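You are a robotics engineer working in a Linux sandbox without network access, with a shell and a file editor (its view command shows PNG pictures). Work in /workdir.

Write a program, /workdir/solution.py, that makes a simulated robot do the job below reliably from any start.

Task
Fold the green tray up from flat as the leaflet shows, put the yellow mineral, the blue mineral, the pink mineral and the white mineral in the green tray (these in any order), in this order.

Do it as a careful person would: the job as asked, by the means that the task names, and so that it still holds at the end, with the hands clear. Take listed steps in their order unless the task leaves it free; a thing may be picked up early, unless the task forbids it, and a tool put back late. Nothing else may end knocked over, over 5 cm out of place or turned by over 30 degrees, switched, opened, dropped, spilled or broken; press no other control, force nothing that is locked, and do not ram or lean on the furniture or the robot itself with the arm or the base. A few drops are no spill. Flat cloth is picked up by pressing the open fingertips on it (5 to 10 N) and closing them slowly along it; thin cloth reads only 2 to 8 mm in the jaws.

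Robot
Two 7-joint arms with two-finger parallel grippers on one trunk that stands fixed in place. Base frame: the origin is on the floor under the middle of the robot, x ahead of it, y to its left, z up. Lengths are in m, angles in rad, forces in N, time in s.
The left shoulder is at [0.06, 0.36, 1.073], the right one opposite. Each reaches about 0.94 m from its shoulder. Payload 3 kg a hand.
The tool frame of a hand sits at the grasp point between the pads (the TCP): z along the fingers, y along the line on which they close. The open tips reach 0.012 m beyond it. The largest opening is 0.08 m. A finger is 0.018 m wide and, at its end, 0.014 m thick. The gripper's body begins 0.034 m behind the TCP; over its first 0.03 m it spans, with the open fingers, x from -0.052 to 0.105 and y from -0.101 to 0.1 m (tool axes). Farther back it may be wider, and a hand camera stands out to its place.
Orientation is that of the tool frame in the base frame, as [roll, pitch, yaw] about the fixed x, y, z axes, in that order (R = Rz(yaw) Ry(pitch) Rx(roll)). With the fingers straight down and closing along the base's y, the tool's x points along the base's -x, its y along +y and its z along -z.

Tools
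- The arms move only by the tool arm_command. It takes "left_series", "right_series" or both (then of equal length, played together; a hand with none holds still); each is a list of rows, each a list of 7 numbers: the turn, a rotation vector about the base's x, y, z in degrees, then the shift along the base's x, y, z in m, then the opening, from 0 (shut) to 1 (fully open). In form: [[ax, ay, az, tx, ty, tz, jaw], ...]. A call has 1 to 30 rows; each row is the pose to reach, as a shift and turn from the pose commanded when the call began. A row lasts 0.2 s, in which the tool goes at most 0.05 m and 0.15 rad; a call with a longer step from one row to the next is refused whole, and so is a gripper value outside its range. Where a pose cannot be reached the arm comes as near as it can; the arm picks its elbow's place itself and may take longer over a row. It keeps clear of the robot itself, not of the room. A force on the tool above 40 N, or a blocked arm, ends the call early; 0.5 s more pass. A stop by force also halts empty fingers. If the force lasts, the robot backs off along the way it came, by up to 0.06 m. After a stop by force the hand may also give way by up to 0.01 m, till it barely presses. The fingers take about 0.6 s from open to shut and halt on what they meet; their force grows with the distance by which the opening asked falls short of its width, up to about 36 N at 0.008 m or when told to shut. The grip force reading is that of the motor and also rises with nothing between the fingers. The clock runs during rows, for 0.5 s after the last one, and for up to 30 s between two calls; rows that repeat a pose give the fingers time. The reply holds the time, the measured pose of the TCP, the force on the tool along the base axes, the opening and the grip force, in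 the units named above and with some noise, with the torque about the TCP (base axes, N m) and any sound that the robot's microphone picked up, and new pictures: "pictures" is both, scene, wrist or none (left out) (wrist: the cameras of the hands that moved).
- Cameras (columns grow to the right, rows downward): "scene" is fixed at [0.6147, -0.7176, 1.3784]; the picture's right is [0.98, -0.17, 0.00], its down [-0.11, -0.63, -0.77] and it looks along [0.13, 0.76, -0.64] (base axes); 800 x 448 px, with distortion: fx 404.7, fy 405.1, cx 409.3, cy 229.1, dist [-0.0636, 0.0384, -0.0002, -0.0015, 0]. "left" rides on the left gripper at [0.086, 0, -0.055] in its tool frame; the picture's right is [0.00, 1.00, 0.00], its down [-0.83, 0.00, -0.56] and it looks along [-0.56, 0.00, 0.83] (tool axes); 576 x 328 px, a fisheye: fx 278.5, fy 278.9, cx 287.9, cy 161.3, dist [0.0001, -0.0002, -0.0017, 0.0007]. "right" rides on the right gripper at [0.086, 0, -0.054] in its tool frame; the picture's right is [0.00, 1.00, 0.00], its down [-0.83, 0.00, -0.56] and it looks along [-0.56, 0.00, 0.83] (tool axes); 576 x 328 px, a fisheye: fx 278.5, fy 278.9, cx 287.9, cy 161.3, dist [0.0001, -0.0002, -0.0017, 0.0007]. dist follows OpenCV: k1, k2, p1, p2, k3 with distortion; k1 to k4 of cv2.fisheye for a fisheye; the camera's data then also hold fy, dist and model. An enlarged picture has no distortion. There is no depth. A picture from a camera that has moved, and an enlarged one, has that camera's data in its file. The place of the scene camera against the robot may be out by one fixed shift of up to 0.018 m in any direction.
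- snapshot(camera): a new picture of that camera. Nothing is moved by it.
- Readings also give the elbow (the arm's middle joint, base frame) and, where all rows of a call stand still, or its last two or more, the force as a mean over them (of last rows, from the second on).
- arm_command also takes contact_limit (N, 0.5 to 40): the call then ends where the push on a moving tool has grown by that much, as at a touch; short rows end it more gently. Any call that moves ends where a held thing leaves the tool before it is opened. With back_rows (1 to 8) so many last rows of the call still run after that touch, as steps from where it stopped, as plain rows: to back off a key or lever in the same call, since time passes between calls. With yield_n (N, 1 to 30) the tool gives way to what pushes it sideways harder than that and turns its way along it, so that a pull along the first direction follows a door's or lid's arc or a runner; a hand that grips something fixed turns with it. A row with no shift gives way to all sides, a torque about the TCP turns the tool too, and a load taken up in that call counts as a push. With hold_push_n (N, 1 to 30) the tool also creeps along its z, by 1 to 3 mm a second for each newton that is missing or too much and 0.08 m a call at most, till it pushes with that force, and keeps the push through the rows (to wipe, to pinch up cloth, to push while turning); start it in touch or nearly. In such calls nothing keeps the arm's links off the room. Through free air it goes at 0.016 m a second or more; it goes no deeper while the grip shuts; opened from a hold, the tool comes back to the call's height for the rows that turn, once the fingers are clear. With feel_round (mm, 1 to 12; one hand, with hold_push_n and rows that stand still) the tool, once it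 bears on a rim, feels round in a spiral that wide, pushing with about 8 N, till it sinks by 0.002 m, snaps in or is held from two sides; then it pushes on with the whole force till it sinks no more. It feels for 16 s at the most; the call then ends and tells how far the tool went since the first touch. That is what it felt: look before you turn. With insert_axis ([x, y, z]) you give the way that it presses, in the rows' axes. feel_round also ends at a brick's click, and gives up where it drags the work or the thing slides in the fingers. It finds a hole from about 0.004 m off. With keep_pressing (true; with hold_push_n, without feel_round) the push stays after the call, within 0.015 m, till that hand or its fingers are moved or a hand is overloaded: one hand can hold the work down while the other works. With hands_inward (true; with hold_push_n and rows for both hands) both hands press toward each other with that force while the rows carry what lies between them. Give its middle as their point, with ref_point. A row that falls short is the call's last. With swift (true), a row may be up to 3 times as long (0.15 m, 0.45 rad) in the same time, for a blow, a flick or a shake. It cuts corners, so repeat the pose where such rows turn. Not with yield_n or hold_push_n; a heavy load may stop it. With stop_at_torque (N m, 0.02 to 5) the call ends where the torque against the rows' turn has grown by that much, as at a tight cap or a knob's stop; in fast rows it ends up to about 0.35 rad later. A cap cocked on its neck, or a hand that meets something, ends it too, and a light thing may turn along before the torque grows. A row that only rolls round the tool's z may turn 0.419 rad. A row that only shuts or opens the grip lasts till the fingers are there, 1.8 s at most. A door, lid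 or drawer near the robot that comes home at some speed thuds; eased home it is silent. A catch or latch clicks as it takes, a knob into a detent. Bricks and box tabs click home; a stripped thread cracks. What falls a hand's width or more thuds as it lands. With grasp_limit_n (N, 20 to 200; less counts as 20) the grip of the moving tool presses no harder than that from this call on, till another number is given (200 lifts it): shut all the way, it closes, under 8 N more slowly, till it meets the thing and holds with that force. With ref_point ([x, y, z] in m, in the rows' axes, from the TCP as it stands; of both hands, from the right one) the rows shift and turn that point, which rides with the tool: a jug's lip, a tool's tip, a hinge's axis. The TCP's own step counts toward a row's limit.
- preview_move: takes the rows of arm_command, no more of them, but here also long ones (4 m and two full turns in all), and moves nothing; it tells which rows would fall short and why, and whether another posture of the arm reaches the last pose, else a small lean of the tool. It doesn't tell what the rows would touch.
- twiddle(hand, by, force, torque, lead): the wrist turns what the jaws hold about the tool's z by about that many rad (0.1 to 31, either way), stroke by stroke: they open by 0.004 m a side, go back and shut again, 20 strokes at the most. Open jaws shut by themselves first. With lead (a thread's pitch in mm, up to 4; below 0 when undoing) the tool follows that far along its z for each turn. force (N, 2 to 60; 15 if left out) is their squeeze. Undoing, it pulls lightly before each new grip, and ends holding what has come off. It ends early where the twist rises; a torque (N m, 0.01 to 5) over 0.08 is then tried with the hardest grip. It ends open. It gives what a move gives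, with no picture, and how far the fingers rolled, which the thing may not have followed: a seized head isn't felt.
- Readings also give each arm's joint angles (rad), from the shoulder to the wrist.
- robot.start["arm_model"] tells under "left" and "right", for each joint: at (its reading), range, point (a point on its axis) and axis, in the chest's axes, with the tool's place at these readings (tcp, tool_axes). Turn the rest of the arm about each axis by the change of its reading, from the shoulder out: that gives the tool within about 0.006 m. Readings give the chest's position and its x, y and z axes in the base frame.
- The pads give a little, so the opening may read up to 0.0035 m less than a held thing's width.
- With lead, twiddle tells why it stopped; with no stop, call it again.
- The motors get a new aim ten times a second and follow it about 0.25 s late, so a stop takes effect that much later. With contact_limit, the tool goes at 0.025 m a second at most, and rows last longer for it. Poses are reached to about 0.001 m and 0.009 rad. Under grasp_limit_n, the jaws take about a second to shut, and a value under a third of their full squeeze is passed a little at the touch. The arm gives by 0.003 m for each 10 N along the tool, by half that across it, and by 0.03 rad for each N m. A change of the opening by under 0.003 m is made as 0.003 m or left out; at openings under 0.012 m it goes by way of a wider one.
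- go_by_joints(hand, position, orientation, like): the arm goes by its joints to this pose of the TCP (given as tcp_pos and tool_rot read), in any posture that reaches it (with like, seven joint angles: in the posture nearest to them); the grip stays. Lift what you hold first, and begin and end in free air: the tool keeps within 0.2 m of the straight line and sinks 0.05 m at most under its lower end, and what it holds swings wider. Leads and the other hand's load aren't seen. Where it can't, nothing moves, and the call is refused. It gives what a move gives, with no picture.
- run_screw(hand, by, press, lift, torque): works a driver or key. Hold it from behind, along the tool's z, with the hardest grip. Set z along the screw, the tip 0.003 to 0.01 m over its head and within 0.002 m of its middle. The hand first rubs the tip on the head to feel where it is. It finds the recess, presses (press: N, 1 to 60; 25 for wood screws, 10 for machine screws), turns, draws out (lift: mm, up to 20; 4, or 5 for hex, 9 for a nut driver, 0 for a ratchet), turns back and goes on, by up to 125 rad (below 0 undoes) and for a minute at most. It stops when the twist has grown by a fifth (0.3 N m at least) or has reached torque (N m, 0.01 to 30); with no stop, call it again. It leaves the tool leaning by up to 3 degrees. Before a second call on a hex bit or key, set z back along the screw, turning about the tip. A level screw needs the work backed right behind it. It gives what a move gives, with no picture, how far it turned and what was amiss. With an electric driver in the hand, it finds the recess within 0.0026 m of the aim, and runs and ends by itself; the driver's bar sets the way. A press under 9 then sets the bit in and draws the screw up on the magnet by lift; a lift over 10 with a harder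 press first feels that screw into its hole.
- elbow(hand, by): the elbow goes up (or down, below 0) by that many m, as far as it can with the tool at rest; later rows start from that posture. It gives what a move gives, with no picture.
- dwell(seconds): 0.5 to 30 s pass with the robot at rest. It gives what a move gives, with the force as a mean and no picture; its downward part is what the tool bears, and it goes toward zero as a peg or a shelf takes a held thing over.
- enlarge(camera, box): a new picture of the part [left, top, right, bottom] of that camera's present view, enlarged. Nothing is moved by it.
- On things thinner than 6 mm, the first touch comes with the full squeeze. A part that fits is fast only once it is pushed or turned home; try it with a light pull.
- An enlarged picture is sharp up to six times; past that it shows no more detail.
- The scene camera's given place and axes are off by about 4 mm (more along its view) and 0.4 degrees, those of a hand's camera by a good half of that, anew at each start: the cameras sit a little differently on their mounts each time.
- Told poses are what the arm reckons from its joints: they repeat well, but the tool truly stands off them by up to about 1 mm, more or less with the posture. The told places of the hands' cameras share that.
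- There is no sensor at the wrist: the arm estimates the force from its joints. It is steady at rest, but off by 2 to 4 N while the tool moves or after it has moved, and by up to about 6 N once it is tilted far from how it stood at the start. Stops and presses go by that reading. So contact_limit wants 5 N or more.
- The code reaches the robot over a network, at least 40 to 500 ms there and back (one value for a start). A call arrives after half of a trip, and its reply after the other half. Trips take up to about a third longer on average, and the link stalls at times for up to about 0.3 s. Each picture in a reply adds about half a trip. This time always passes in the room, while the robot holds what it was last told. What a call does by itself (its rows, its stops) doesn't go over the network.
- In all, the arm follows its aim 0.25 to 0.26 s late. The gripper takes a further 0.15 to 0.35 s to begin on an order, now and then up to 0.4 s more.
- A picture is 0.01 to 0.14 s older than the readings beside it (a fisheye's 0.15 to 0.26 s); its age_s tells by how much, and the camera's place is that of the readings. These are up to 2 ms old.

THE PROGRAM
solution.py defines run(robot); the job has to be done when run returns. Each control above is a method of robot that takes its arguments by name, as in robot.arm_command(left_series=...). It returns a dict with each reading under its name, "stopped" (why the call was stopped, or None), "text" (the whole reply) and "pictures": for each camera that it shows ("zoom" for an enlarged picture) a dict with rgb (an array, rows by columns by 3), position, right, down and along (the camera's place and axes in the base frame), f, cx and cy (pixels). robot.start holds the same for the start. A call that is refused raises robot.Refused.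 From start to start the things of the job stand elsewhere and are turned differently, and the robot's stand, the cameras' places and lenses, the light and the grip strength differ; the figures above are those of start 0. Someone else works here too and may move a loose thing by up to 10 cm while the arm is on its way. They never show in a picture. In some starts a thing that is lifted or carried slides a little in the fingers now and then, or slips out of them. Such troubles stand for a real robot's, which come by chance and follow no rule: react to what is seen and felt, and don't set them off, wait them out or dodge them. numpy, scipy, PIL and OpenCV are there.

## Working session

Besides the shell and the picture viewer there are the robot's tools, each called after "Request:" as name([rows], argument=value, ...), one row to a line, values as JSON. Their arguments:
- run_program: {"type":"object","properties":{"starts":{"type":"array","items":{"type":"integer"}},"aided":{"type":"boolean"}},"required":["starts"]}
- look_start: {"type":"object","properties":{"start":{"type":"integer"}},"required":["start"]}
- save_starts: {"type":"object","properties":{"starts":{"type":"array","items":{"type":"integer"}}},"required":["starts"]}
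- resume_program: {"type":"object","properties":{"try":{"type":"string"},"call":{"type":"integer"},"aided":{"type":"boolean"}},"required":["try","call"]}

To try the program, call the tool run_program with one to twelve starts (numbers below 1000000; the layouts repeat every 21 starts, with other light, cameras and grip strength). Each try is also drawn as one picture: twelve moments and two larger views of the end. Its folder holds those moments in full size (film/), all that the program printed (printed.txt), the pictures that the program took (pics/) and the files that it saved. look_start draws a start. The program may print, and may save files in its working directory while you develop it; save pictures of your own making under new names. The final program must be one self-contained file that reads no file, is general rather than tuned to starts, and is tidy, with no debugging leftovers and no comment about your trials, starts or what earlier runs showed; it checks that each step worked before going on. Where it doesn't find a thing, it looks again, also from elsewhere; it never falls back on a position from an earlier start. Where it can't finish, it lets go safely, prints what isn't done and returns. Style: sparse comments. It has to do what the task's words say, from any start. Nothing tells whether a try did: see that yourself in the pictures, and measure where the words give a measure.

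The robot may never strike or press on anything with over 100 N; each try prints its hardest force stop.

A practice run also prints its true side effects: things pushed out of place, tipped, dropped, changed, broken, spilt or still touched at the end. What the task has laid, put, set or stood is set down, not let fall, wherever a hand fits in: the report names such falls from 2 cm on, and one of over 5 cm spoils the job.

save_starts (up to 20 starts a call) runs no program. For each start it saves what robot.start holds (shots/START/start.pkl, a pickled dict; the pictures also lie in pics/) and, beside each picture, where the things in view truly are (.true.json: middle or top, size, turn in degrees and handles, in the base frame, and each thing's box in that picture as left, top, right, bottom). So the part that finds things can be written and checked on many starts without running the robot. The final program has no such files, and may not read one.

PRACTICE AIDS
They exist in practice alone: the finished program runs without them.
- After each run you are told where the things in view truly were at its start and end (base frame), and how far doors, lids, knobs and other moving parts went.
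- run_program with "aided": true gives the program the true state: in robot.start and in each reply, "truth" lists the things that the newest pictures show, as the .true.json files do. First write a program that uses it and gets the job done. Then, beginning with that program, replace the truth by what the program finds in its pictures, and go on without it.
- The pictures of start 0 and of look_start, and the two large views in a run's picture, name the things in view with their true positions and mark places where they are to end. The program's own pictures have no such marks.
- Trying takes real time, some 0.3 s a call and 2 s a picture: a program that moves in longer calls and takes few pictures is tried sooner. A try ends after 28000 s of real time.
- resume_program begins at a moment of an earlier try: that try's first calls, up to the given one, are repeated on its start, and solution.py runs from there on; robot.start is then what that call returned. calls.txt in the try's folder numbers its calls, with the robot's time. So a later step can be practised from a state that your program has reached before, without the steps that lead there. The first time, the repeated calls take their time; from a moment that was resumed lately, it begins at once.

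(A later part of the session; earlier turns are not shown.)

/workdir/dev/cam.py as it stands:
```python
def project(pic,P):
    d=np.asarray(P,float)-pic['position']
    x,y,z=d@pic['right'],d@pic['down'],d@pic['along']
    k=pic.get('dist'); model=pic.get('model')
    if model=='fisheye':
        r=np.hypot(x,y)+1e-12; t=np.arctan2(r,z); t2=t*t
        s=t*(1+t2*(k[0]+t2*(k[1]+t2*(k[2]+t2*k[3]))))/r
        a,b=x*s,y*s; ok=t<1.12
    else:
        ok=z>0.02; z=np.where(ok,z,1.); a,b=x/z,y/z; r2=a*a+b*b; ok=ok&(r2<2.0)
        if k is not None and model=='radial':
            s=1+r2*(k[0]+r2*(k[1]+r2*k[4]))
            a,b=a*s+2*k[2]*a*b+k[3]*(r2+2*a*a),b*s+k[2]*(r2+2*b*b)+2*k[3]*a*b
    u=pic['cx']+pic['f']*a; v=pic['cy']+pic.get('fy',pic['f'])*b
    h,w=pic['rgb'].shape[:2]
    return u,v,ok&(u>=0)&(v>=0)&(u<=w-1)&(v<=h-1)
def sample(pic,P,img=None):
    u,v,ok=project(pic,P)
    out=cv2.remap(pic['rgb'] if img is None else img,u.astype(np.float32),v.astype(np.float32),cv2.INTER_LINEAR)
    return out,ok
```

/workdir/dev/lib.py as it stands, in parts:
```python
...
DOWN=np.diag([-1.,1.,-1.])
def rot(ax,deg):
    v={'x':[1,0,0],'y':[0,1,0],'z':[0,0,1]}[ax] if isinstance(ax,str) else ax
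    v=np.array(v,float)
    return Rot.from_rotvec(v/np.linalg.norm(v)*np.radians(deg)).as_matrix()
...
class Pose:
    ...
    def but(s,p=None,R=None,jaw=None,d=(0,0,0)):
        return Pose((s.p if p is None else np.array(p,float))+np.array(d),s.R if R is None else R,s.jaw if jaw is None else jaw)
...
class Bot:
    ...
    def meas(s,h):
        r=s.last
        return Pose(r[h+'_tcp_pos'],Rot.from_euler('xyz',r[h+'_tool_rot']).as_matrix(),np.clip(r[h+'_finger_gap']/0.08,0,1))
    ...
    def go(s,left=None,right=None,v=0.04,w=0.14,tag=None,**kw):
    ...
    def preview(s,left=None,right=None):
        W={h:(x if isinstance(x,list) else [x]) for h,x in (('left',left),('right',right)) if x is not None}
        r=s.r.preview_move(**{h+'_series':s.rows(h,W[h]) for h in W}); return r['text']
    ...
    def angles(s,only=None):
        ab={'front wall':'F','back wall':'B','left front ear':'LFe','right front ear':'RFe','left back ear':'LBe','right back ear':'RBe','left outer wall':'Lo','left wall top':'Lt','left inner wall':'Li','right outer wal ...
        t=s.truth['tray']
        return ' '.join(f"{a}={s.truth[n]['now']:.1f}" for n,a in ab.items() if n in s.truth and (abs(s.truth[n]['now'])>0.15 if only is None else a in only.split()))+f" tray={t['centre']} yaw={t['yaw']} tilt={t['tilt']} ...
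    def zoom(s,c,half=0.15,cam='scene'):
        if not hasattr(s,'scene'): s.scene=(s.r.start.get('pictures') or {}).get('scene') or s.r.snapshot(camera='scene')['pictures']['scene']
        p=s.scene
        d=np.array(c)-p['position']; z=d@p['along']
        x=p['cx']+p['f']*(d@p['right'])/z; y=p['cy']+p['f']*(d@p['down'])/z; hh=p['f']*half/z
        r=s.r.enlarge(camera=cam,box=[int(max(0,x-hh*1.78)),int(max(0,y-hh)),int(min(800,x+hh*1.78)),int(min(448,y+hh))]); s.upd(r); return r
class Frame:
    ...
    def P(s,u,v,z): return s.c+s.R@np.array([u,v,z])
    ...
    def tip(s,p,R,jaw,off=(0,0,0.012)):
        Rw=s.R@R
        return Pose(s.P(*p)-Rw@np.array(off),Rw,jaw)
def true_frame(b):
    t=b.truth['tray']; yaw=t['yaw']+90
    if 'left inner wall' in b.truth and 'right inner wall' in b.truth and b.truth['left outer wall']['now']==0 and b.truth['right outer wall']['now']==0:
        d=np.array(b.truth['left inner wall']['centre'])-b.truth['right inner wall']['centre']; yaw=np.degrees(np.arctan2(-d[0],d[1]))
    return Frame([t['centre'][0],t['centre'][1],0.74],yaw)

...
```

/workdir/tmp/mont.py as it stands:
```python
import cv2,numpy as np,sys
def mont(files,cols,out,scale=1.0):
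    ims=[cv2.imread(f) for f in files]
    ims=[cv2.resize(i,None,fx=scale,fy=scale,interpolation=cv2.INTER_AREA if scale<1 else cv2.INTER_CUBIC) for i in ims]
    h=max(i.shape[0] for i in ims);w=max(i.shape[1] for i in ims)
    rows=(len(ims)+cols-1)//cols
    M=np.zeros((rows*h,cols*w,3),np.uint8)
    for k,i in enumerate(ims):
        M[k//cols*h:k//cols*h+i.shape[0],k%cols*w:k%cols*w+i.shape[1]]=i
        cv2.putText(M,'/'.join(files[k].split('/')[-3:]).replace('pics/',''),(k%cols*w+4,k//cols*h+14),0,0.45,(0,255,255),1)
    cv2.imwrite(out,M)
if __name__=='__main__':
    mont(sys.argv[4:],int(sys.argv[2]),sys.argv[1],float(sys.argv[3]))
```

View /workdir/runs/013_start16/film.png

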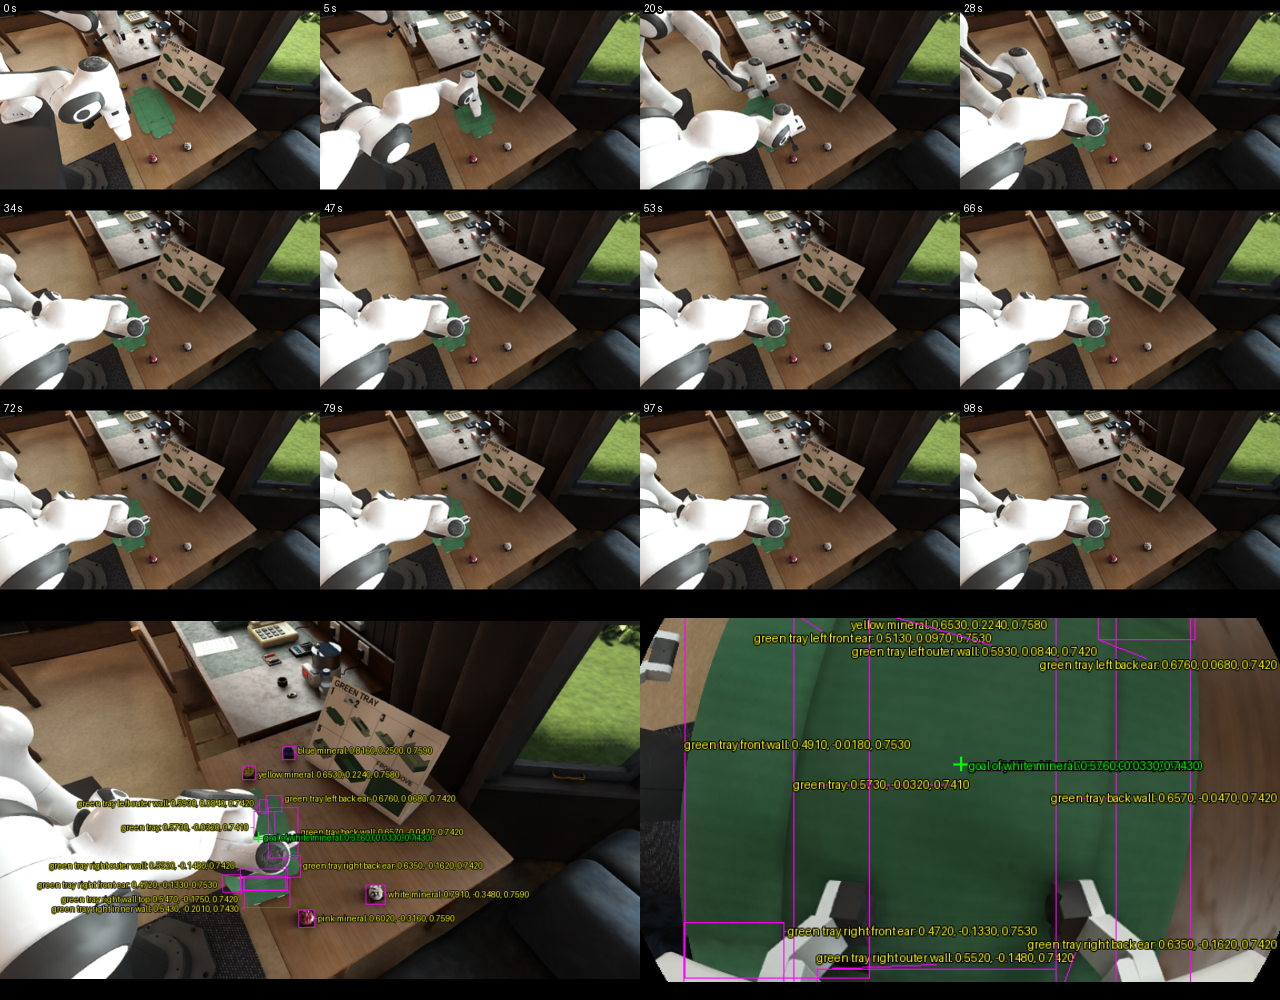

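```bash
cd /workdir; cat > dev/e1.py <<'E'
def job(robot,b):
    T=true_frame(b); print(T.c,T.yaw)
    def RH(a,l): return rot('y',l)@rot('z',a)@DOWN
    b.go(left=T.tip((-0.17,0.2,0.12),DOWN,0),right=[T.tip((0.04,-0.15,0.12),RH(90,0),1)])
    b.go(right=[T.tip((0.04,-0.05,0.1),RH(180,12),1),T.tip((0.04,0,0.018),RH(180,12),1)])
    b.go(right=T.tip((0.04,0,-0.002),RH(180,12),1),v=0.004,tag='press')
    toe=(-0.009,0,0.012)
    def L(u,z,l): return T.tip((u,0,z),RH(0,-l),0,toe)
    b.go(left=[L(-0.15,0.1,35),L(-0.15,0.03,35)])
    b.go(left=[L(-0.15,-0.03,35),L(-0.097,-0.03,35)],v=0.01,tag='under')
    def arc(th):
        A=np.radians(th); r=0.036
        return L(-0.0615-r*np.cos(A)-0.002*np.sin(A),0.0015+r*np.sin(A)-0.002*np.cos(A),np.interp(th,[0,60,120,170],[35,35,20,15]))
    b.go(left=[L(-0.097,-0.008,35)]+[arc(t) for t in range(0,61,10)],v=0.006,tag='60'); print(b.angles())
    cur=60
    for top in (90,110,130,150,170,180):
        b.go(left=[arc(t) for t in range(cur+5,top+1,5)]+[arc(top)]*3,v=0.006,tag=str(top)); on=b.angles()
        cur=int(0.55*(top-8))-15
        b.go(left=[arc(t) for t in range(top-10,cur,-10)]+[arc(cur)]*2,v=0.01)
        print(top,on,'->',b.angles('F'))
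    b.go(left=L(-0.15,0.1,15)); b.zoom(T.P(-0.06,0,0.02),0.12); print(b.angles())
E
sh dev/mk.sh dev/lib.py dev/e1.py; cat dev/mk.sh
```

```text
ok
#!/bin/bash
cd /workdir; cat "$@" > solution.py; python3 -m py_compile solution.py && echo ok
```

Request:
resume_program(try="013_start16", call=10, aided=true)

```text
start 16: the program ran to its end; ended at 57 s after 12 calls; force stops 0; side effects: sp tray is still touched; sp tray front is still touched; picture: runs/017_start16/film.png
truly, at the start (base frame, m): green tray middle [0.737, -0.031, 0.741], turned -95.0 degrees; yellow mineral middle [0.653, 0.224, 0.758], turned -118.0 degrees; green tray inside top [0.741, -0.031, 0.743], turned -95.0 degrees; blue mineral middle [0.816, 0.25, 0.759], turned -109.0 degrees; pink mineral middle [0.602, -0.316, 0.759], turned -114.0 degrees; white mineral middle [0.791, -0.348, 0.759], turned -101.0 degrees; green tray right front ear middle [0.642, -0.14, 0.741], turned to 0.0 degrees (shut 90.0, open 0.0); green tray left inner wall middle [0.752, 0.141, 0.741], turned to 0.0 degrees (shut 90.0, open 0.0); green tray left front ear middle [0.663, 0.093, 0.741], turned to 0.0 degrees (shut 90.0, open 0.0); green tray left wall top middle [0.749, 0.114, 0.741], turned to 0.0 degrees (shut 90.0, open 0.0); green tray left outer wall middle [0.747, 0.086, 0.741], turned to 0.0 degrees (shut 90.0, open 0.0); green tray right inner wall middle [0.722, -0.202, 0.741], turned to 0.0 degrees (shut 90.0, open 0.0); green tray right wall top middle [0.724, -0.175, 0.741], turned to 0.0 degrees (shut 90.0, open 0.0); green tray right outer wall middle [0.726, -0.148, 0.741], turned to 0.0 degrees (shut 90.0, open 0.0); green tray front wall middle [0.651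, -0.023, 0.741], turned to 0.0 degrees (shut 90.0, open 0.0); green tray left back ear middle [0.831, 0.079, 0.741], turned to 0.0 degrees (shut 90.0, open 0.0)
truly, at the end (base frame, m): green tray middle [0.565, -0.025, 0.755], turned -90.0 degrees; yellow mineral middle [0.653, 0.224, 0.758], turned -118.0 degrees; green tray inside top [0.569, -0.025, 0.756], turned -90.0 degrees; blue mineral middle [0.816, 0.25, 0.759], turned -109.0 degrees; pink mineral middle [0.602, -0.316, 0.759], turned -114.0 degrees; white mineral middle [0.791, -0.348, 0.759], turned -101.0 degrees; green tray front wall middle [0.497, -0.025, 0.792], turned to 58.6 degrees (shut 90.0, open 0.0); green tray back wall middle [0.649, -0.025, 0.741], turned to 13.0 degrees (shut 90.0, open 0.0); green tray right front ear middle [0.498, -0.142, 0.791], turned to 0.0 degrees (shut 90.0, open 0.0); green tray left front ear middle [0.497, 0.092, 0.791], turned to 0.0 degrees (shut 90.0, open 0.0); green tray right outer wall middle [0.565, -0.143, 0.756], turned to 2.2 degrees (shut 90.0, open 0.0); green tray right back ear middle [0.648, -0.142, 0.742], turned to 0.1 degrees (shut 90.0, open 0.0); green tray left outer wall middle [0.565, 0.092, 0.756], turned to 2.2 degrees (shut 90.0, open 0.0); green tray left back ear middle [0.647, 0.092, 0.742], turned to 0.1 degrees (shut 90.0, open 0.0); green tray right wall top middle [0.565, -0.17, 0.757], turned to -0.0 degrees (shut 90.0, open 0.0); green tray left wall top middle [0.565, 0.12, 0.757], turned to 0.0 degrees (shut 90.0, open 0.0)
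truly, parts that move: green tray right front ear turns from 90 (shut) to 0 (open) degrees: 0 at the start, 0 to 0.1 on the way, 0 at the end; green tray left inner wall turns from 90 (shut) to 0 (open) degrees: 0 at the start, 0 to 0 on the way, 0 at the end; green tray left front ear turns from 90 (shut) to 0 (open) degrees: 0 at the start, 0 to 0 on the way, 0 at the end; green tray left wall top turns from 90 (shut) to 0 (open) degrees: 0 at the start, 0 to 0 on the way, 0 at the end; green tray left outer wall turns from 90 (shut) to 0 (open) degrees: 0 at the start, 0 to 2.2 on the way, 2.2 at the end; green tray right inner wall turns from 90 (shut) to 0 (open) degrees: 0 at the start, 0 to 0 on the way, 0 at the end; green tray right wall top turns from 90 (shut) to 0 (open) degrees: 0 at the start, 0 to 0 on the way, -0 at the end; green tray right outer wall turns from 90 (shut) to 0 (open) degrees: 0 at the start, 0 to 2.2 on the way, 2.2 at the end
[ 0.557 -0.026  0.74 ] 0.1670426156808946
[press] t=29.9 R e=[1.2 0.4 6.9] 0.5deg F=[-5.3 -3.4 15.7] g=0.0801
[under] t=36.7 L e=[-0.   0.2 -0.4] 0.3deg F=[-1.   0.6 -1.2] g=0.0
[60] t=41.0 L e=[-4.6 -1.5  0.5] 0.2deg F=[-11.8   1.5  -0.5] g=0.0
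F=21.5 B=10.0 Lo=1.8 Ro=1.9 tray=[0.563, -0.026, 0.752] yaw=-89.0 tilt=10
[90] t=43.5 L e=[-0.9  0.  -0.9] 0.3deg F=[-5.2 -0.5 -1.8] g=0.0
90 F=55.9 B=8.7 Lo=1.5 Ro=1.5 tray=[0.563, -0.025, 0.751] yaw=-90.0 tilt=9 -> F=31.9 tray=[0.561, -0.025, 0.742] yaw=-90.0 tilt=0
[110] t=50.2 L e=[-4.7 -1.  -2.1] 0.5deg F=[-13.6   0.7  -3.6] g=0.0
110 F=57.4 B=13.1 Lo=2.2 Ro=2.2 tray=[0.564, -0.025, 0.755] yaw=-90.0 tilt=13 -> F=39.4 tray=[0.561, -0.025, 0.742] yaw=-90.0 tilt=0
[ABORT 130] t=56.5 L e=[-15.6  -0.9   2.4] 2.7deg F=[-15.9   1.9  -2.3] g=0.0 | left hand out of reach, approached as far as the arm can: row 16 (row 16: the arm would meet the other arm; short by 0.005 m and 0.035 rad)
F=58.8 B=12.8 Lo=2.2 Ro=2.2 tray=[0.565, -0.025, 0.755] yaw=-90.0 tilt=13
```

```bash
cd /workdir; cat > dev/e1.py <<'E'
import re
def job(robot,b):
    toe=(-0.009,0,0.012)
    first=True
    for psi in (0,-20,-45,-70,-90,30):
      for lam,sig in ((0,0),(10,0),(20,0),(30,0),(10,20),(20,20),(0,25)):
        T=Frame([0.57,0,0.74],psi)
        RL=rot('x',-sig)@rot('y',-lam)@DOWN; RR=rot('x',sig)@rot('y',lam)@rot('z',179.9)@DOWN
        us=np.linspace(0.125,0.0,26)
        L=[T.tip((-u,0,0.03),RL,0,toe) for u in us]; R=[T.tip((u,0,0.03),RR,0,toe) for u in us]
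        mid=T.tip((0.15,-0.1,0.1),rot('z',90)@DOWN,0)
        try: t=b.preview(left=[T.tip((-0.15,0.1,0.1),DOWN,0)]+L,right=[mid]+R)
        except Exception as e: t=str(e)
        if first: print(t); first=False
        m=re.search(r'row (\d+)',t)
        print(psi,lam,sig,'gap',round(2*us[int(m.group(1))-2],3) if m else None,re.findall(r'row \d+: ([a-z 0-9]+)',t)[:2])
E
sh dev/mk.sh dev/lib.py dev/e1.py
```

```text
ok
```

Request:
run_program(starts=[16], aided=true)

```text
start 16: the program ran to its end; ended at 10 s after 42 calls; force stops 0; side effects: none; picture: runs/018_start16/film.png
truly, at the start (base frame, m): green tray middle [0.737, -0.031, 0.741], turned -95.0 degrees; yellow mineral middle [0.653, 0.224, 0.758], turned -118.0 degrees; green tray inside top [0.741, -0.031, 0.743], turned -95.0 degrees; blue mineral middle [0.816, 0.25, 0.759], turned -109.0 degrees; pink mineral middle [0.602, -0.316, 0.759], turned -114.0 degrees; white mineral middle [0.791, -0.348, 0.759], turned -101.0 degrees; green tray right front ear middle [0.642, -0.14, 0.741], turned to 0.0 degrees (shut 90.0, open 0.0); green tray left inner wall middle [0.752, 0.141, 0.741], turned to 0.0 degrees (shut 90.0, open 0.0); green tray left front ear middle [0.663, 0.093, 0.741], turned to 0.0 degrees (shut 90.0, open 0.0); green tray left wall top middle [0.749, 0.114, 0.741], turned to 0.0 degrees (shut 90.0, open 0.0); green tray left outer wall middle [0.747, 0.086, 0.741], turned to 0.0 degrees (shut 90.0, open 0.0); green tray right inner wall middle [0.722, -0.202, 0.741], turned to 0.0 degrees (shut 90.0, open 0.0); green tray right wall top middle [0.724, -0.175, 0.741], turned to 0.0 degrees (shut 90.0, open 0.0); green tray right outer wall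 middle [0.726, -0.148, 0.741], turned to 0.0 degrees (shut 90.0, open 0.0); green tray front wall middle [0.651, -0.023, 0.741], turned to 0.0 degrees (shut 90.0, open 0.0); green tray left back ear middle [0.831, 0.079, 0.741], turned to 0.0 degrees (shut 90.0, open 0.0)
truly, at the end (base frame, m): green tray middle [0.737, -0.031, 0.741], turned -95.0 degrees; yellow mineral middle [0.653, 0.224, 0.758], turned -118.0 degrees; green tray inside top [0.741, -0.031, 0.743], turned -95.0 degrees; blue mineral middle [0.816, 0.25, 0.759], turned -109.0 degrees; pink mineral middle [0.602, -0.316, 0.759], turned -114.0 degrees; white mineral middle [0.791, -0.348, 0.759], turned -101.0 degrees; green tray right front ear middle [0.642, -0.14, 0.741], turned to 0.0 degrees (shut 90.0, open 0.0); green tray left inner wall middle [0.752, 0.141, 0.741], turned to 0.0 degrees (shut 90.0, open 0.0); green tray left front ear middle [0.663, 0.093, 0.741], turned to 0.0 degrees (shut 90.0, open 0.0); green tray left wall top middle [0.749, 0.114, 0.741], turned to 0.0 degrees (shut 90.0, open 0.0); green tray left outer wall middle [0.747, 0.086, 0.741], turned to 0.0 degrees (shut 90.0, open 0.0); green tray right inner wall middle [0.722, -0.202, 0.741], turned to 0.0 degrees (shut 90.0, open 0.0); green tray right wall top middle [0.724, -0.175, 0.741], turned to 0.0 degrees (shut 90.0, open 0.0); green tray right outer wall middle [0.726, -0.148, 0.741], turned to 0.0 degrees (shut 90.0, open 0.0); green tray front wall middle [0.651, -0.023, 0.741], turned to 0.0 degrees (shut 90.0, open 0.0); green tray left back ear middle [0.831, 0.079, 0.741], turned to 0.0 degrees (shut 90.0, open 0.0)
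truly, parts that move: green tray right front ear turns from 90 (shut) to 0 (open) degrees: 0 at the start, 0 to 0 on the way, 0 at the end; green tray left inner wall turns from 90 (shut) to 0 (open) degrees: 0 at the start, 0 to 0 on the way, 0 at the end; green tray left front ear turns from 90 (shut) to 0 (open) degrees: 0 at the start, 0 to 0 on the way, 0 at the end; green tray left wall top turns from 90 (shut) to 0 (open) degrees: 0 at the start, 0 to 0 on the way, 0 at the end; green tray left outer wall turns from 90 (shut) to 0 (open) degrees: 0 at the start, 0 to 0 on the way, 0 at the end; green tray right inner wall turns from 90 (shut) to 0 (open) degrees: 0 at the start, 0 to 0 on the way, 0 at the end; green tray right wall top turns from 90 (shut) to 0 (open) degrees: 0 at the start, 0 to 0 on the way, 0 at the end; green tray right outer wall turns from 90 (shut) to 0 (open) degrees: 0 at the start, 0 to 0 on the way, 0 at the end
left hand would fall short: row 7 (row 7: the arm would meet the other arm; short by 0.004 m and 0.0 rad; another posture of the arm reaches the last pose)
0 0 0 gap 0.2 ['the arm would meet the other arm']
0 10 0 gap 0.12 ['the arm would meet the other arm']
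0 20 0 gap 0.25 ['the arm is stretched']
0 30 0 gap 0.25 ['the arm is stretched']
0 10 20 gap 0.25 ['joint 7 at its end ']
0 20 20 gap 0.25 ['the arm is stretched']
0 0 25 gap None []
-20 0 0 gap 0.12 ['the arm would meet the other arm']
-20 10 0 gap 0.1 ['the arm would meet the other arm']
-20 20 0 gap None []
-20 30 0 gap None []
-20 10 20 gap None []
-20 20 20 gap None []
-20 0 25 gap None []
-45 0 0 gap 0.07 ['the arm would meet the other arm']
-45 10 0 gap 0.05 ['the arm would meet the other arm']
-45 20 0 gap None []
-45 30 0 gap None []
-45 10 20 gap None []
-45 20 20 gap None []
-45 0 25 gap None []
-70 0 0 gap None []
-70 10 0 gap 0.01 ['the arm would meet the other arm']
-70 20 0 gap None []
-70 30 0 gap None []
-70 10 20 gap None []
-70 20 20 gap None []
-70 0 25 gap None []
-90 0 0 gap None []
-90 10 0 gap None []
-90 20 0 gap None []
-90 30 0 gap None []
-90 10 20 gap None []
-90 20 20 gap None []
-90 0 25 gap None []
30 0 0 gap 0.25 ['the arm would meet the other arm', 'the arm would meet the other arm']
30 10 0 gap 0.25 ['the arm would meet the other arm']
30 20 0 gap 0.25 ['the arm would meet the other arm', 'the arm would meet the other arm']
30 30 0 gap 0.25 ['the arm would meet the other arm', 'the arm would meet the other arm']
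30 10 20 gap 0.25 ['the arm is stretched']
30 20 20 gap 0.25 ['the arm is stretched']
30 0 25 gap 0.25 ['the arm is stretched']
```

```bash
cd /workdir; cat >> dev/lib.py <<'E'
def corner(R,jaw,d=(0,0,-1),t=0.014):
    k=R.T@np.array(d,float); s=np.where(abs(k)<0.02,0,np.sign(k))
    return np.array([0.0089*s[0],(0.04*jaw+t)*s[1],0.012])
def HR(az,lam=0,sig=0): return rot('x',sig)@rot('y',lam)@rot('z',az)@DOWN
E
cat > dev/e1.py <<'E'
def job(robot,b):
    T=true_frame(b); print(T.c,T.yaw)
    b.go(left=T.tip((-0.17,0.2,0.12),DOWN,0),right=[T.tip((0.04,-0.15,0.12),HR(90),1)])
    def H(u,z,sig=30,lam=0,v=0): R=HR(180,lam,sig); return T.tip((u,v,z),R,1,corner(R,1))
    b.go(right=[H(0.0,0.08,0)])
    for sig in (0,10,20,30):
        b.go(right=H(0.0,0.015,sig)); b.go(right=[H(0.0,0,sig)]*4,v=0.004)
        print(sig,(b.meas('right').p-b.cmd['right'].p)[2],b.last['right_mean force'])
        b.go(right=H(0.0,0.015,sig))
    b.go(right=H(0.0,-0.005),v=0.004,tag='press')
    toe=(-0.009,0,0.012)
    def L(u,z,l): return T.tip((u,0,z),HR(0,-l),1,toe)
    b.go(left=[L(-0.15,0.1,35),L(-0.15,0.03,35)])
    b.go(left=[L(-0.15,-0.03,35),L(-0.099,-0.03,35)],v=0.01,tag='under')
    def arc(th):
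        A=np.radians(th); r=0.039; lam=np.interp(th,[0,50,80,170],[35,35,12,12])
        return L(-0.0615-r*np.cos(A)-0.002*np.sin(A),0.0015+r*np.sin(A)-0.002*np.cos(A),lam)
    b.go(left=[L(-0.099,-0.008,35)]+[arc(t) for t in range(0,71,10)]+[arc(70)]*2,v=0.006,tag='70'); print(b.angles())
    b.go(left=[arc(t) for t in (60,50,40,25)],v=0.01); print(b.angles())
    b.go(right=[H(0,0.015),H(0.045,0.015)]); b.go(right=H(0.045,-0.005),v=0.004,tag='press')
    cur=25
    for top in (90,110,130,150,165,178):
        b.go(left=[arc(t) for t in range(cur+5,top,5)]+[arc(top)]*3,v=0.008,tag=str(top)); on=b.angles()
        cur=int(0.55*(top-8))-15
        b.go(left=[arc(t) for t in range(top-10,cur,-10)]+[arc(cur)]*2,v=0.01)
        print(top,on,'->',b.angles('F'))
    b.go(left=L(-0.15,0.1,15)); b.zoom(T.P(-0.06,0,0.02),0.12); print(b.angles())
E
sh dev/mk.sh dev/lib.py dev/e1.py
```

```text
ok
```

Request:
resume_program(try="013_start16", call=10, aided=true)

```text
start 16: the program ran to its end; ended at 59 s after 19 calls; force stops 0; side effects: sp tray is still touched; sp tray front is still touched; picture: runs/019_start16/film.png
truly, at the start (base frame, m): green tray middle [0.737, -0.031, 0.741], turned -95.0 degrees; yellow mineral middle [0.653, 0.224, 0.758], turned -118.0 degrees; green tray inside top [0.741, -0.031, 0.743], turned -95.0 degrees; blue mineral middle [0.816, 0.25, 0.759], turned -109.0 degrees; pink mineral middle [0.602, -0.316, 0.759], turned -114.0 degrees; white mineral middle [0.791, -0.348, 0.759], turned -101.0 degrees; green tray right front ear middle [0.642, -0.14, 0.741], turned to 0.0 degrees (shut 90.0, open 0.0); green tray left inner wall middle [0.752, 0.141, 0.741], turned to 0.0 degrees (shut 90.0, open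 0.0); green tray left front ear middle [0.663, 0.093, 0.741], turned to 0.0 degrees (shut 90.0, open 0.0); green tray left wall top middle [0.749, 0.114, 0.741], turned to 0.0 degrees (shut 90.0, open 0.0); green tray left outer wall middle [0.747, 0.086, 0.741], turned to 0.0 degrees (shut 90.0, open 0.0); green tray right inner wall middle [0.722, -0.202, 0.741], turned to 0.0 degrees (shut 90.0, open 0.0); green tray right wall top middle [0.724, -0.175, 0.741], turned to 0.0 degrees (shut 90.0, open 0.0); green tray right outer wall middle [0.726, -0.148, 0.741], turned to 0.0 degrees (shut 90.0, open 0.0); green tray front wall middle [0.651, -0.023, 0.741], turned to 0.0 degrees (shut 90.0, open 0.0); green tray left back ear middle [0.831, 0.079, 0.741], turned to 0.0 degrees (shut 90.0, open 0.0)
truly, at the end (base frame, m): green tray middle [0.558, -0.026, 0.741], turned -90.0 degrees; yellow mineral middle [0.653, 0.224, 0.758], turned -118.0 degrees; green tray inside top [0.562, -0.026, 0.743], turned -90.0 degrees; blue mineral middle [0.816, 0.25, 0.759], turned -109.0 degrees; pink mineral middle [0.602, -0.316, 0.759], turned -114.0 degrees; white mineral middle [0.791, -0.348, 0.759], turned -101.0 degrees; green tray front wall middle [0.482, -0.026, 0.761], turned to 53.6 degrees (shut 90.0, open 0.0); green tray left outer wall middle [0.558, 0.092, 0.742], turned to 0.0 degrees (shut 90.0, open 0.0); green tray back wall middle [0.644, -0.025, 0.742], turned to 0.1 degrees (shut 90.0, open 0.0); green tray left front ear middle [0.483, 0.091, 0.76], turned to 0.0 degrees (shut 90.0, open 0.0); green tray left wall top middle [0.558, 0.119, 0.742], turned to 0.0 degrees (shut 90.0, open 0.0); green tray left back ear middle [0.642, 0.091, 0.742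], turned to 0.0 degrees (shut 90.0, open 0.0); green tray right front ear middle [0.483, -0.143, 0.76], turned to 0.1 degrees (shut 90.0, open 0.0); green tray left inner wall middle [0.558, 0.146, 0.742], turned to 0.0 degrees (shut 90.0, open 0.0); green tray right outer wall middle [0.558, -0.143, 0.742], turned to 0.0 degrees (shut 90.0, open 0.0); green tray right wall top middle [0.558, -0.17, 0.742], turned to -0.0 degrees (shut 90.0, open 0.0)
truly, parts that move: green tray right front ear turns from 90 (shut) to 0 (open) degrees: 0 at the start, 0 to 0.1 on the way, 0.1 at the end; green tray left inner wall turns from 90 (shut) to 0 (open) degrees: 0 at the start, 0 to 0 on the way, 0 at the end; green tray left front ear turns from 90 (shut) to 0 (open) degrees: 0 at the start, 0 to 0 on the way, 0 at the end; green tray left wall top turns from 90 (shut) to 0 (open) degrees: 0 at the start, 0 to 0 on the way, 0 at the end; green tray left outer wall turns from 90 (shut) to 0 (open) degrees: 0 at the start, 0 to 0 on the way, 0 at the end; green tray right inner wall turns from 90 (shut) to 0 (open) degrees: 0 at the start, 0 to 0 on the way, 0 at the end; green tray right wall top turns from 90 (shut) to 0 (open) degrees: 0 at the start, 0 to 0 on the way, -0 at the end; green tray right outer wall turns from 90 (shut) to 0 (open) degrees: 0 at the start, 0 to 0 on the way, 0 at the end
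[ 0.557 -0.026  0.74 ] 0.1670426156808946
0 0.0032999999999999696 [-1.25, -2.11, 9.92]
10 0.0023053053698391945 [0.26, -0.88, 7.57]
20 0.002054600810983076 [0.29, 0.59, 11.27]
30 0.002007695154586764 [0.46, 0.14, 8.09]
[press] t=47.3 R e=[0.  1.2 5.8] 1.1deg F=[-1.5 -0.4 16.3] g=0.0789
[under] t=54.1 L e=[ 0.1 -0.3 -0.3] 0.2deg F=[ 0.5 -0.6 -2.1] g=0.0801
[ABORT 70] t=58.4 L e=[-9.4  0.5 -9.2] 11.7deg F=[-2.2 -0.4 -4.4] g=0.0801 | left hand out of reach, approached as far as the arm can: row 18 (row 18: the arm would meet the other arm; short by 0.004 m and 0.07 rad)
F=53.6 tray=[0.558, -0.026, 0.741] yaw=-90.0 tilt=0
```

```bash
cd /workdir; ls runs/019_start16/pics runs/019_start16/film; python3 tmp/mont.py tmp/m1.png 2 1 runs/019_start16/pics/*scene.png runs/017_start16/pics/*scene.png
```

```text
runs/019_start16/film:
00_20s.png
01_28s.png
02_28s.png
03_33s.png
04_38s.png
05_45s.png
06_45s.png
07_51s.png
08_58s.png
09_59s.png
10_59s.png
11_59s.png

runs/019_start16/pics:
040_scene.json
040_scene.png
```

View /workdir/tmp/m1.png

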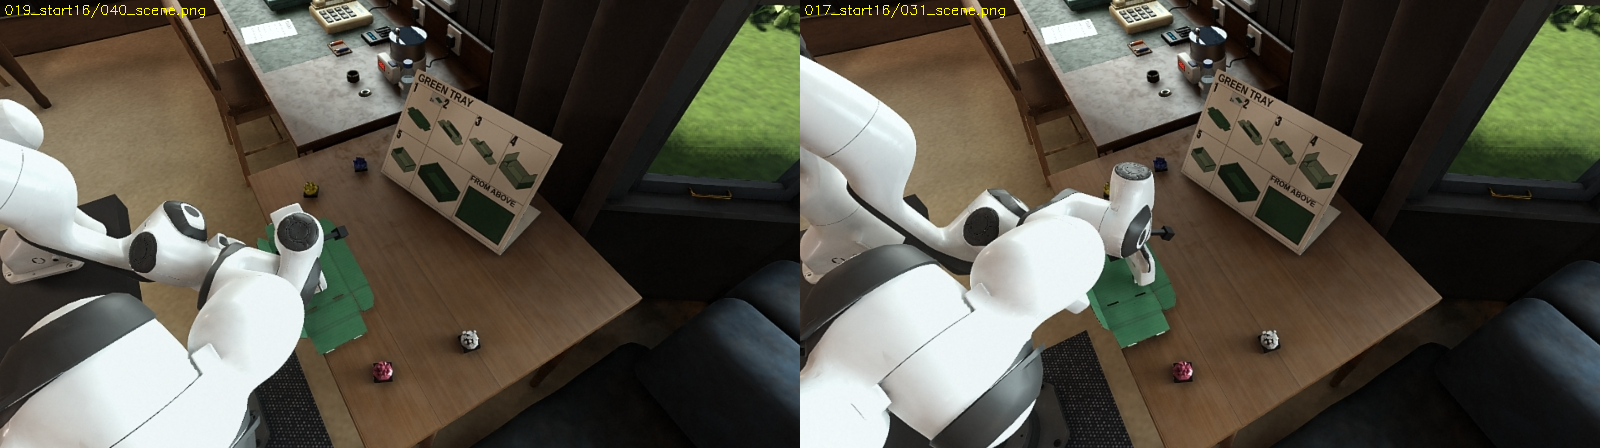

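```bash
cd /workdir; cat > tmp/o2.py <<'E'
import pickle,sys
exec(open('dev/lib.py').read()); exec(open('dev/cam.py').read())
def ortho(pic,x0=0.40,x1=1.0,y0=-0.45,y1=0.45,res=0.002,z=0.74):
    X,Y=np.meshgrid(np.arange(x1,x0,-res),np.arange(y1,y0,-res),indexing='ij')
    im,ok=sample(pic,np.dstack([X,Y,np.full_like(X,z)])); im[~ok]=0
    for x in np.arange(0.45,0.56,0.05):
        r=int(round((x1-x)/res)); im[r,::6]=(255,0,0)
    return im
if __name__=='__main__':
    rows=[]
    for s in map(int,sys.argv[1:]):
        d=pickle.load(open(f'shots/{s}/start.pkl','rb'))
        rows.append(np.hstack([ortho(d['pictures'][c]) for c in ('scene','left','right')]))
    cv2.imwrite('tmp/m1.png',np.vstack(rows)[...,::-1])
E
python3 tmp/o2.py 16 0 5
```

```text
(no output)
```

View /workdir/tmp/m1.png

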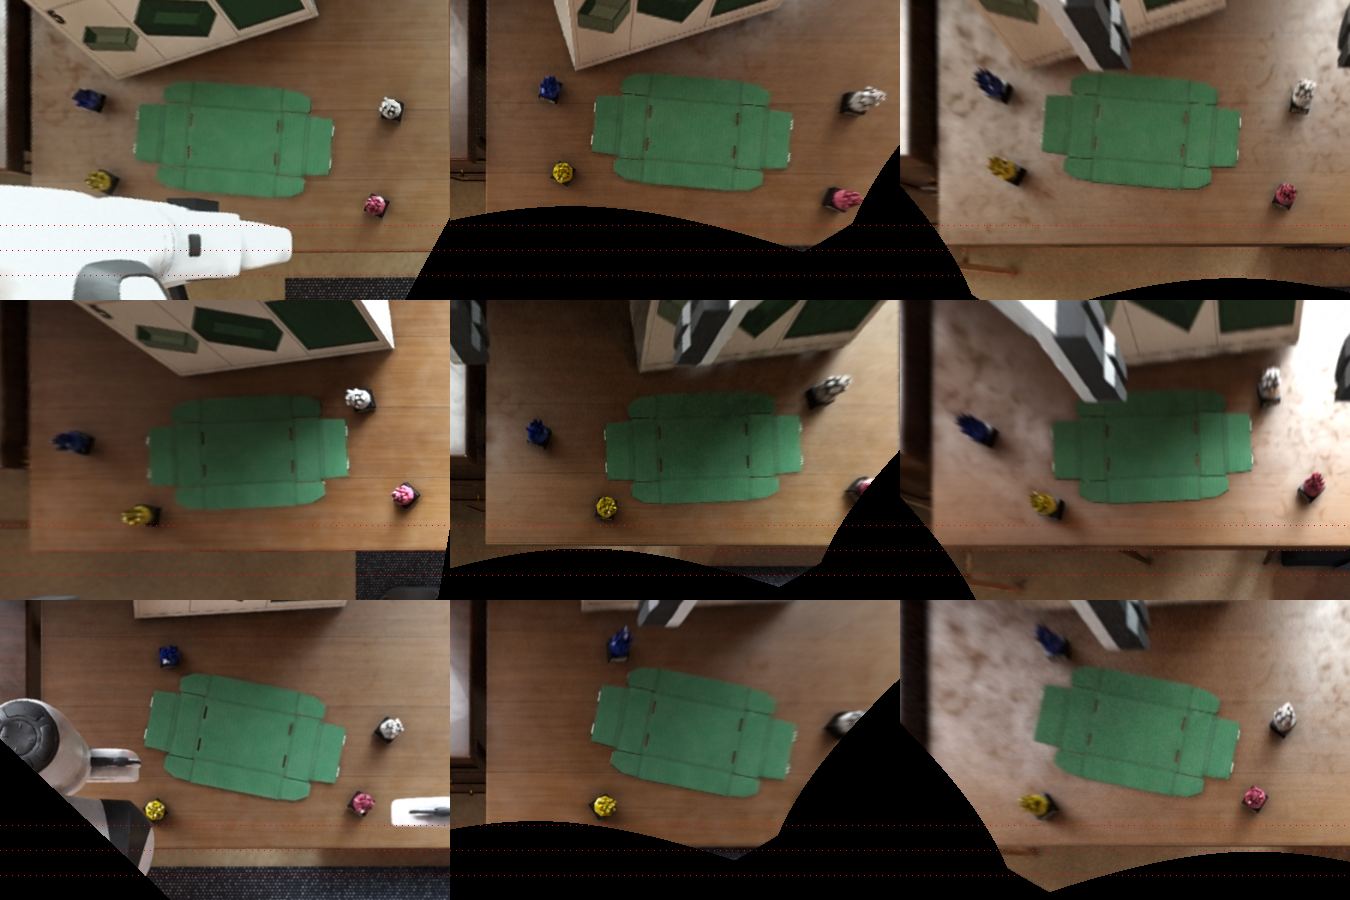

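```bash
cd /workdir; cat > dev/e1.py <<'E'
EDGE=0.511
toe=(-0.009,0,0.012)
def drag(b,G,h='right'):
    for k in range(6):
        T=true_frame(b); d=G.c-T.c; e=G.yaw-T.yaw
        print('drag',d[:2],round(e,1))
        if np.linalg.norm(d)<0.006 and abs(e)<4: return T
        gain=1.45
        loc=T.R.T@d; p=np.clip(-loc*0.3,-0.05,0.05); p[2]=0
        a=T.P(*p); m=(G.P(*p)-a)*gain
        R0=rot('z',T.yaw+(90 if 0 else 0))@DOWN
        A=Pose(a+[0,0,0.012],R0,1); B=Pose(A.p+m,rot('z',e*gain)@R0,1)
        b.go(**{h:A.but(d=(0,0,0.015))}); b.go(**{h:A.but(d=(0,0,-0.001))},v=0.004)
        b.go(**{h:B.but(d=(0,0,-0.001))},v=0.012,w=0.1); b.go(**{h:B.but(d=(0,0,0.03))})
    return true_frame(b)
def job(robot,b):
    b.go(left=Pose((0.45,0.25,0.92),DOWN,1),right=Pose((0.68,-0.05,0.88),DOWN,1))
    T=drag(b,Frame([EDGE+0.055,-0.05,0.74],-35))
    def H(u,z,lam=8): R=HR(180,lam); return T.tip((u,0,z),R,1,corner(R,1))
    def L(u,z,l): return T.tip((u,-0.01,z),HR(0,-l),0.5,toe)
    b.go(right=[T.tip((0.06,0,0.1),HR(90),1),H(0.089,0.06),H(0.089,0.015)])
    b.go(right=H(0.089,-0.005),v=0.004,tag='press')
    b.go(left=[L(-0.15,0.1,35),L(-0.15,0.03,35)])
    b.go(left=[L(-0.15,-0.02,35),L(-0.099,-0.02,35)],v=0.01,tag='under')
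    def big(th):
        A=np.radians(th); r=0.160
        return L(0.0615-r*np.cos(A)-0.002*np.sin(A),0.0015+r*np.sin(A)-0.002*np.cos(A),np.interp(th,[0,50,65],[35,35,22]))
    b.go(left=[big(t) for t in range(0,61,5)]+[big(60)]*2,v=0.012,tag='tilt'); print(b.angles())
    b.go(left=[big(t) for t in range(55,-1,-5)]+[L(-0.099,-0.012,35)],v=0.02); print(b.angles())
    b.go(right=[H(0.089,0.02),H(0.089,0.04,0)],v=0.01); print(b.angles())
    T=true_frame(b)
    b.go(right=[H(0.0,0.04,0),H(0.0,0.015,0)]); b.go(right=H(0.0,-0.005,0),v=0.004,tag='press'); print(b.angles())
    def arc(th):
        A=np.radians(th); r=0.039; lam=np.interp(th,[0,50,80,170],[35,35,12,12])
        return L(-0.0615-r*np.cos(A)-0.002*np.sin(A),0.0015+r*np.sin(A)-0.002*np.cos(A),lam)
    b.go(left=[L(-0.099,-0.008,35)]+[arc(t) for t in range(0,71,10)]+[arc(70)]*2,v=0.006,tag='70'); print(b.angles())
    b.go(left=[arc(t) for t in (60,50,40,25)],v=0.01); print(b.angles())
    b.go(right=[H(0,0.015,0),H(0.05,0.015,10)]); b.go(right=H(0.05,-0.005,10),v=0.004,tag='press')
    cur=25
    for top in (90,110,130,150,165,178):
        b.go(left=[arc(t) for t in range(cur+5,top,5)]+[arc(top)]*3,v=0.008,tag=str(top)); on=b.angles()
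        cur=int(0.55*(top-8))-15
        b.go(left=[arc(t) for t in range(top-10,cur,-10)]+[arc(cur)]*2,v=0.01)
        print(on,'->',b.angles('F')[:7])
    b.go(left=L(-0.15,0.1,15)); b.zoom(T.P(-0.06,0,0.02),0.12); print(b.angles())
E
sh dev/mk.sh dev/lib.py dev/e1.py
```

```text
ok
```

Request:
run_program(starts=[16], aided=true)

```text
start 16: the program ran to its end; ended at 50 s after 29 calls; force stops 0; side effects: sp tray back is still touched; picture: runs/020_start16/film.png
truly, at the start (base frame, m): green tray middle [0.737, -0.031, 0.741], turned -95.0 degrees; yellow mineral middle [0.653, 0.224, 0.758], turned -118.0 degrees; green tray inside top [0.741, -0.031, 0.743], turned -95.0 degrees; blue mineral middle [0.816, 0.25, 0.759], turned -109.0 degrees; pink mineral middle [0.602, -0.316, 0.759], turned -114.0 degrees; white mineral middle [0.791, -0.348, 0.759], turned -101.0 degrees; green tray right front ear middle [0.642, -0.14, 0.741], turned to 0.0 degrees (shut 90.0, open 0.0); green tray left inner wall middle [0.752, 0.141, 0.741], turned to 0.0 degrees (shut 90.0, open 0.0); green tray left front ear middle [0.663, 0.093, 0.741], turned to 0.0 degrees (shut 90.0, open 0.0); green tray left wall top middle [0.749, 0.114, 0.741], turned to 0.0 degrees (shut 90.0, open 0.0); green tray left outer wall middle [0.747, 0.086, 0.741], turned to 0.0 degrees (shut 90.0, open 0.0); green tray right inner wall middle [0.722, -0.202, 0.741], turned to 0.0 degrees (shut 90.0, open 0.0); green tray right wall top middle [0.724, -0.175, 0.741], turned to 0.0 degrees (shut 90.0, open 0.0); green tray right outer wall middle [0.726, -0.148, 0.741], turned to 0.0 degrees (shut 90.0, open 0.0); green tray front wall middle [0.651,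 -0.023, 0.741], turned to 0.0 degrees (shut 90.0, open 0.0); green tray left back ear middle [0.831, 0.079, 0.741], turned to 0.0 degrees (shut 90.0, open 0.0)
truly, at the end (base frame, m): green tray middle [0.568, -0.05, 0.742], turned -117.0 degrees; yellow mineral middle [0.653, 0.224, 0.758], turned -118.0 degrees; green tray inside top [0.571, -0.052, 0.743], turned -117.0 degrees; blue mineral middle [0.816, 0.25, 0.759], turned -109.0 degrees; pink mineral middle [0.602, -0.316, 0.759], turned -114.0 degrees; white mineral middle [0.791, -0.348, 0.759], turned -101.0 degrees; green tray back wall middle [0.644, -0.089, 0.741], turned to -0.0 degrees (shut 90.0, open 0.0); green tray right back ear middle [0.591, -0.192, 0.742], turned to 0.1 degrees (shut 90.0, open 0.0); green tray front wall middle [0.491, -0.012, 0.742], turned to 0.1 degrees (shut 90.0, open 0.0); green tray right outer wall middle [0.515, -0.155, 0.742], turned to 0.0 degrees (shut 90.0, open 0.0); green tray left back ear middle [0.696, 0.017, 0.742], turned to 0.0 degrees (shut 90.0, open 0.0); green tray left front ear middle [0.545, 0.092, 0.742], turned to 0.0 degrees (shut 90.0, open 0.0); green tray right wall top middle [0.503, -0.18, 0.742], turned to -0.0 degrees (shut 90.0, open 0.0); green tray left outer wall middle [0.62, 0.055, 0.742], turned to 0.0 degrees (shut 90.0, open 0.0); green tray right inner wall middle [0.491, -0.204, 0.742], turned to -0.0 degrees (shut 90.0, open 0.0); green tray left wall top middle [0.633, 0.079, 0.742], turned to 0.0 degrees (shut 90.0, open 0.0)
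truly, parts that move: green tray right front ear turns from 90 (shut) to 0 (open) degrees: 0 at the start, 0 to 0.1 on the way, 0.1 at the end; green tray left inner wall turns from 90 (shut) to 0 (open) degrees: 0 at the start, 0 to 0 on the way, -0 at the end; green tray left front ear turns from 90 (shut) to 0 (open) degrees: 0 at the start, 0 to 0 on the way, 0 at the end; green tray left wall top turns from 90 (shut) to 0 (open) degrees: 0 at the start, 0 to 0 on the way, 0 at the end; green tray left outer wall turns from 90 (shut) to 0 (open) degrees: 0 at the start, 0 to 0 on the way, 0 at the end; green tray right inner wall turns from 90 (shut) to 0 (open) degrees: 0 at the start, 0 to 0 on the way, -0 at the end; green tray right wall top turns from 90 (shut) to 0 (open) degrees: 0 at the start, 0 to 0 on the way, -0 at the end; green tray right outer wall turns from 90 (shut) to 0 (open) degrees: 0 at the start, 0 to 0 on the way, 0 at the end
drag [-0.171 -0.019] -30.0
drag [0.015 0.014] 6.6
drag [0.003 0.003] 6.6
drag [0.001 0.001] 6.6
drag [-0.001  0.   ] 6.6
drag [-0.001  0.001] 6.6
[press] t=46.3 R e=[0.5 0.9 8. ] 0.3deg F=[-3.5 -0.7 17.1] g=0.0801
[ABORT None] t=49.4 L e=[ 0.8 -0.8 53.2] 0.3deg F=[-0.9  1.2 -0.8] g=0.0399 | left hand out of reach, approached as far as the arm can: row 8 (row 8: joint 6 at its end (1 is at the shoulder); short by 0.018 m and 0.0 rad)
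 tray=[0.568, -0.05, 0.742] yaw=-117.0 tilt=0
```

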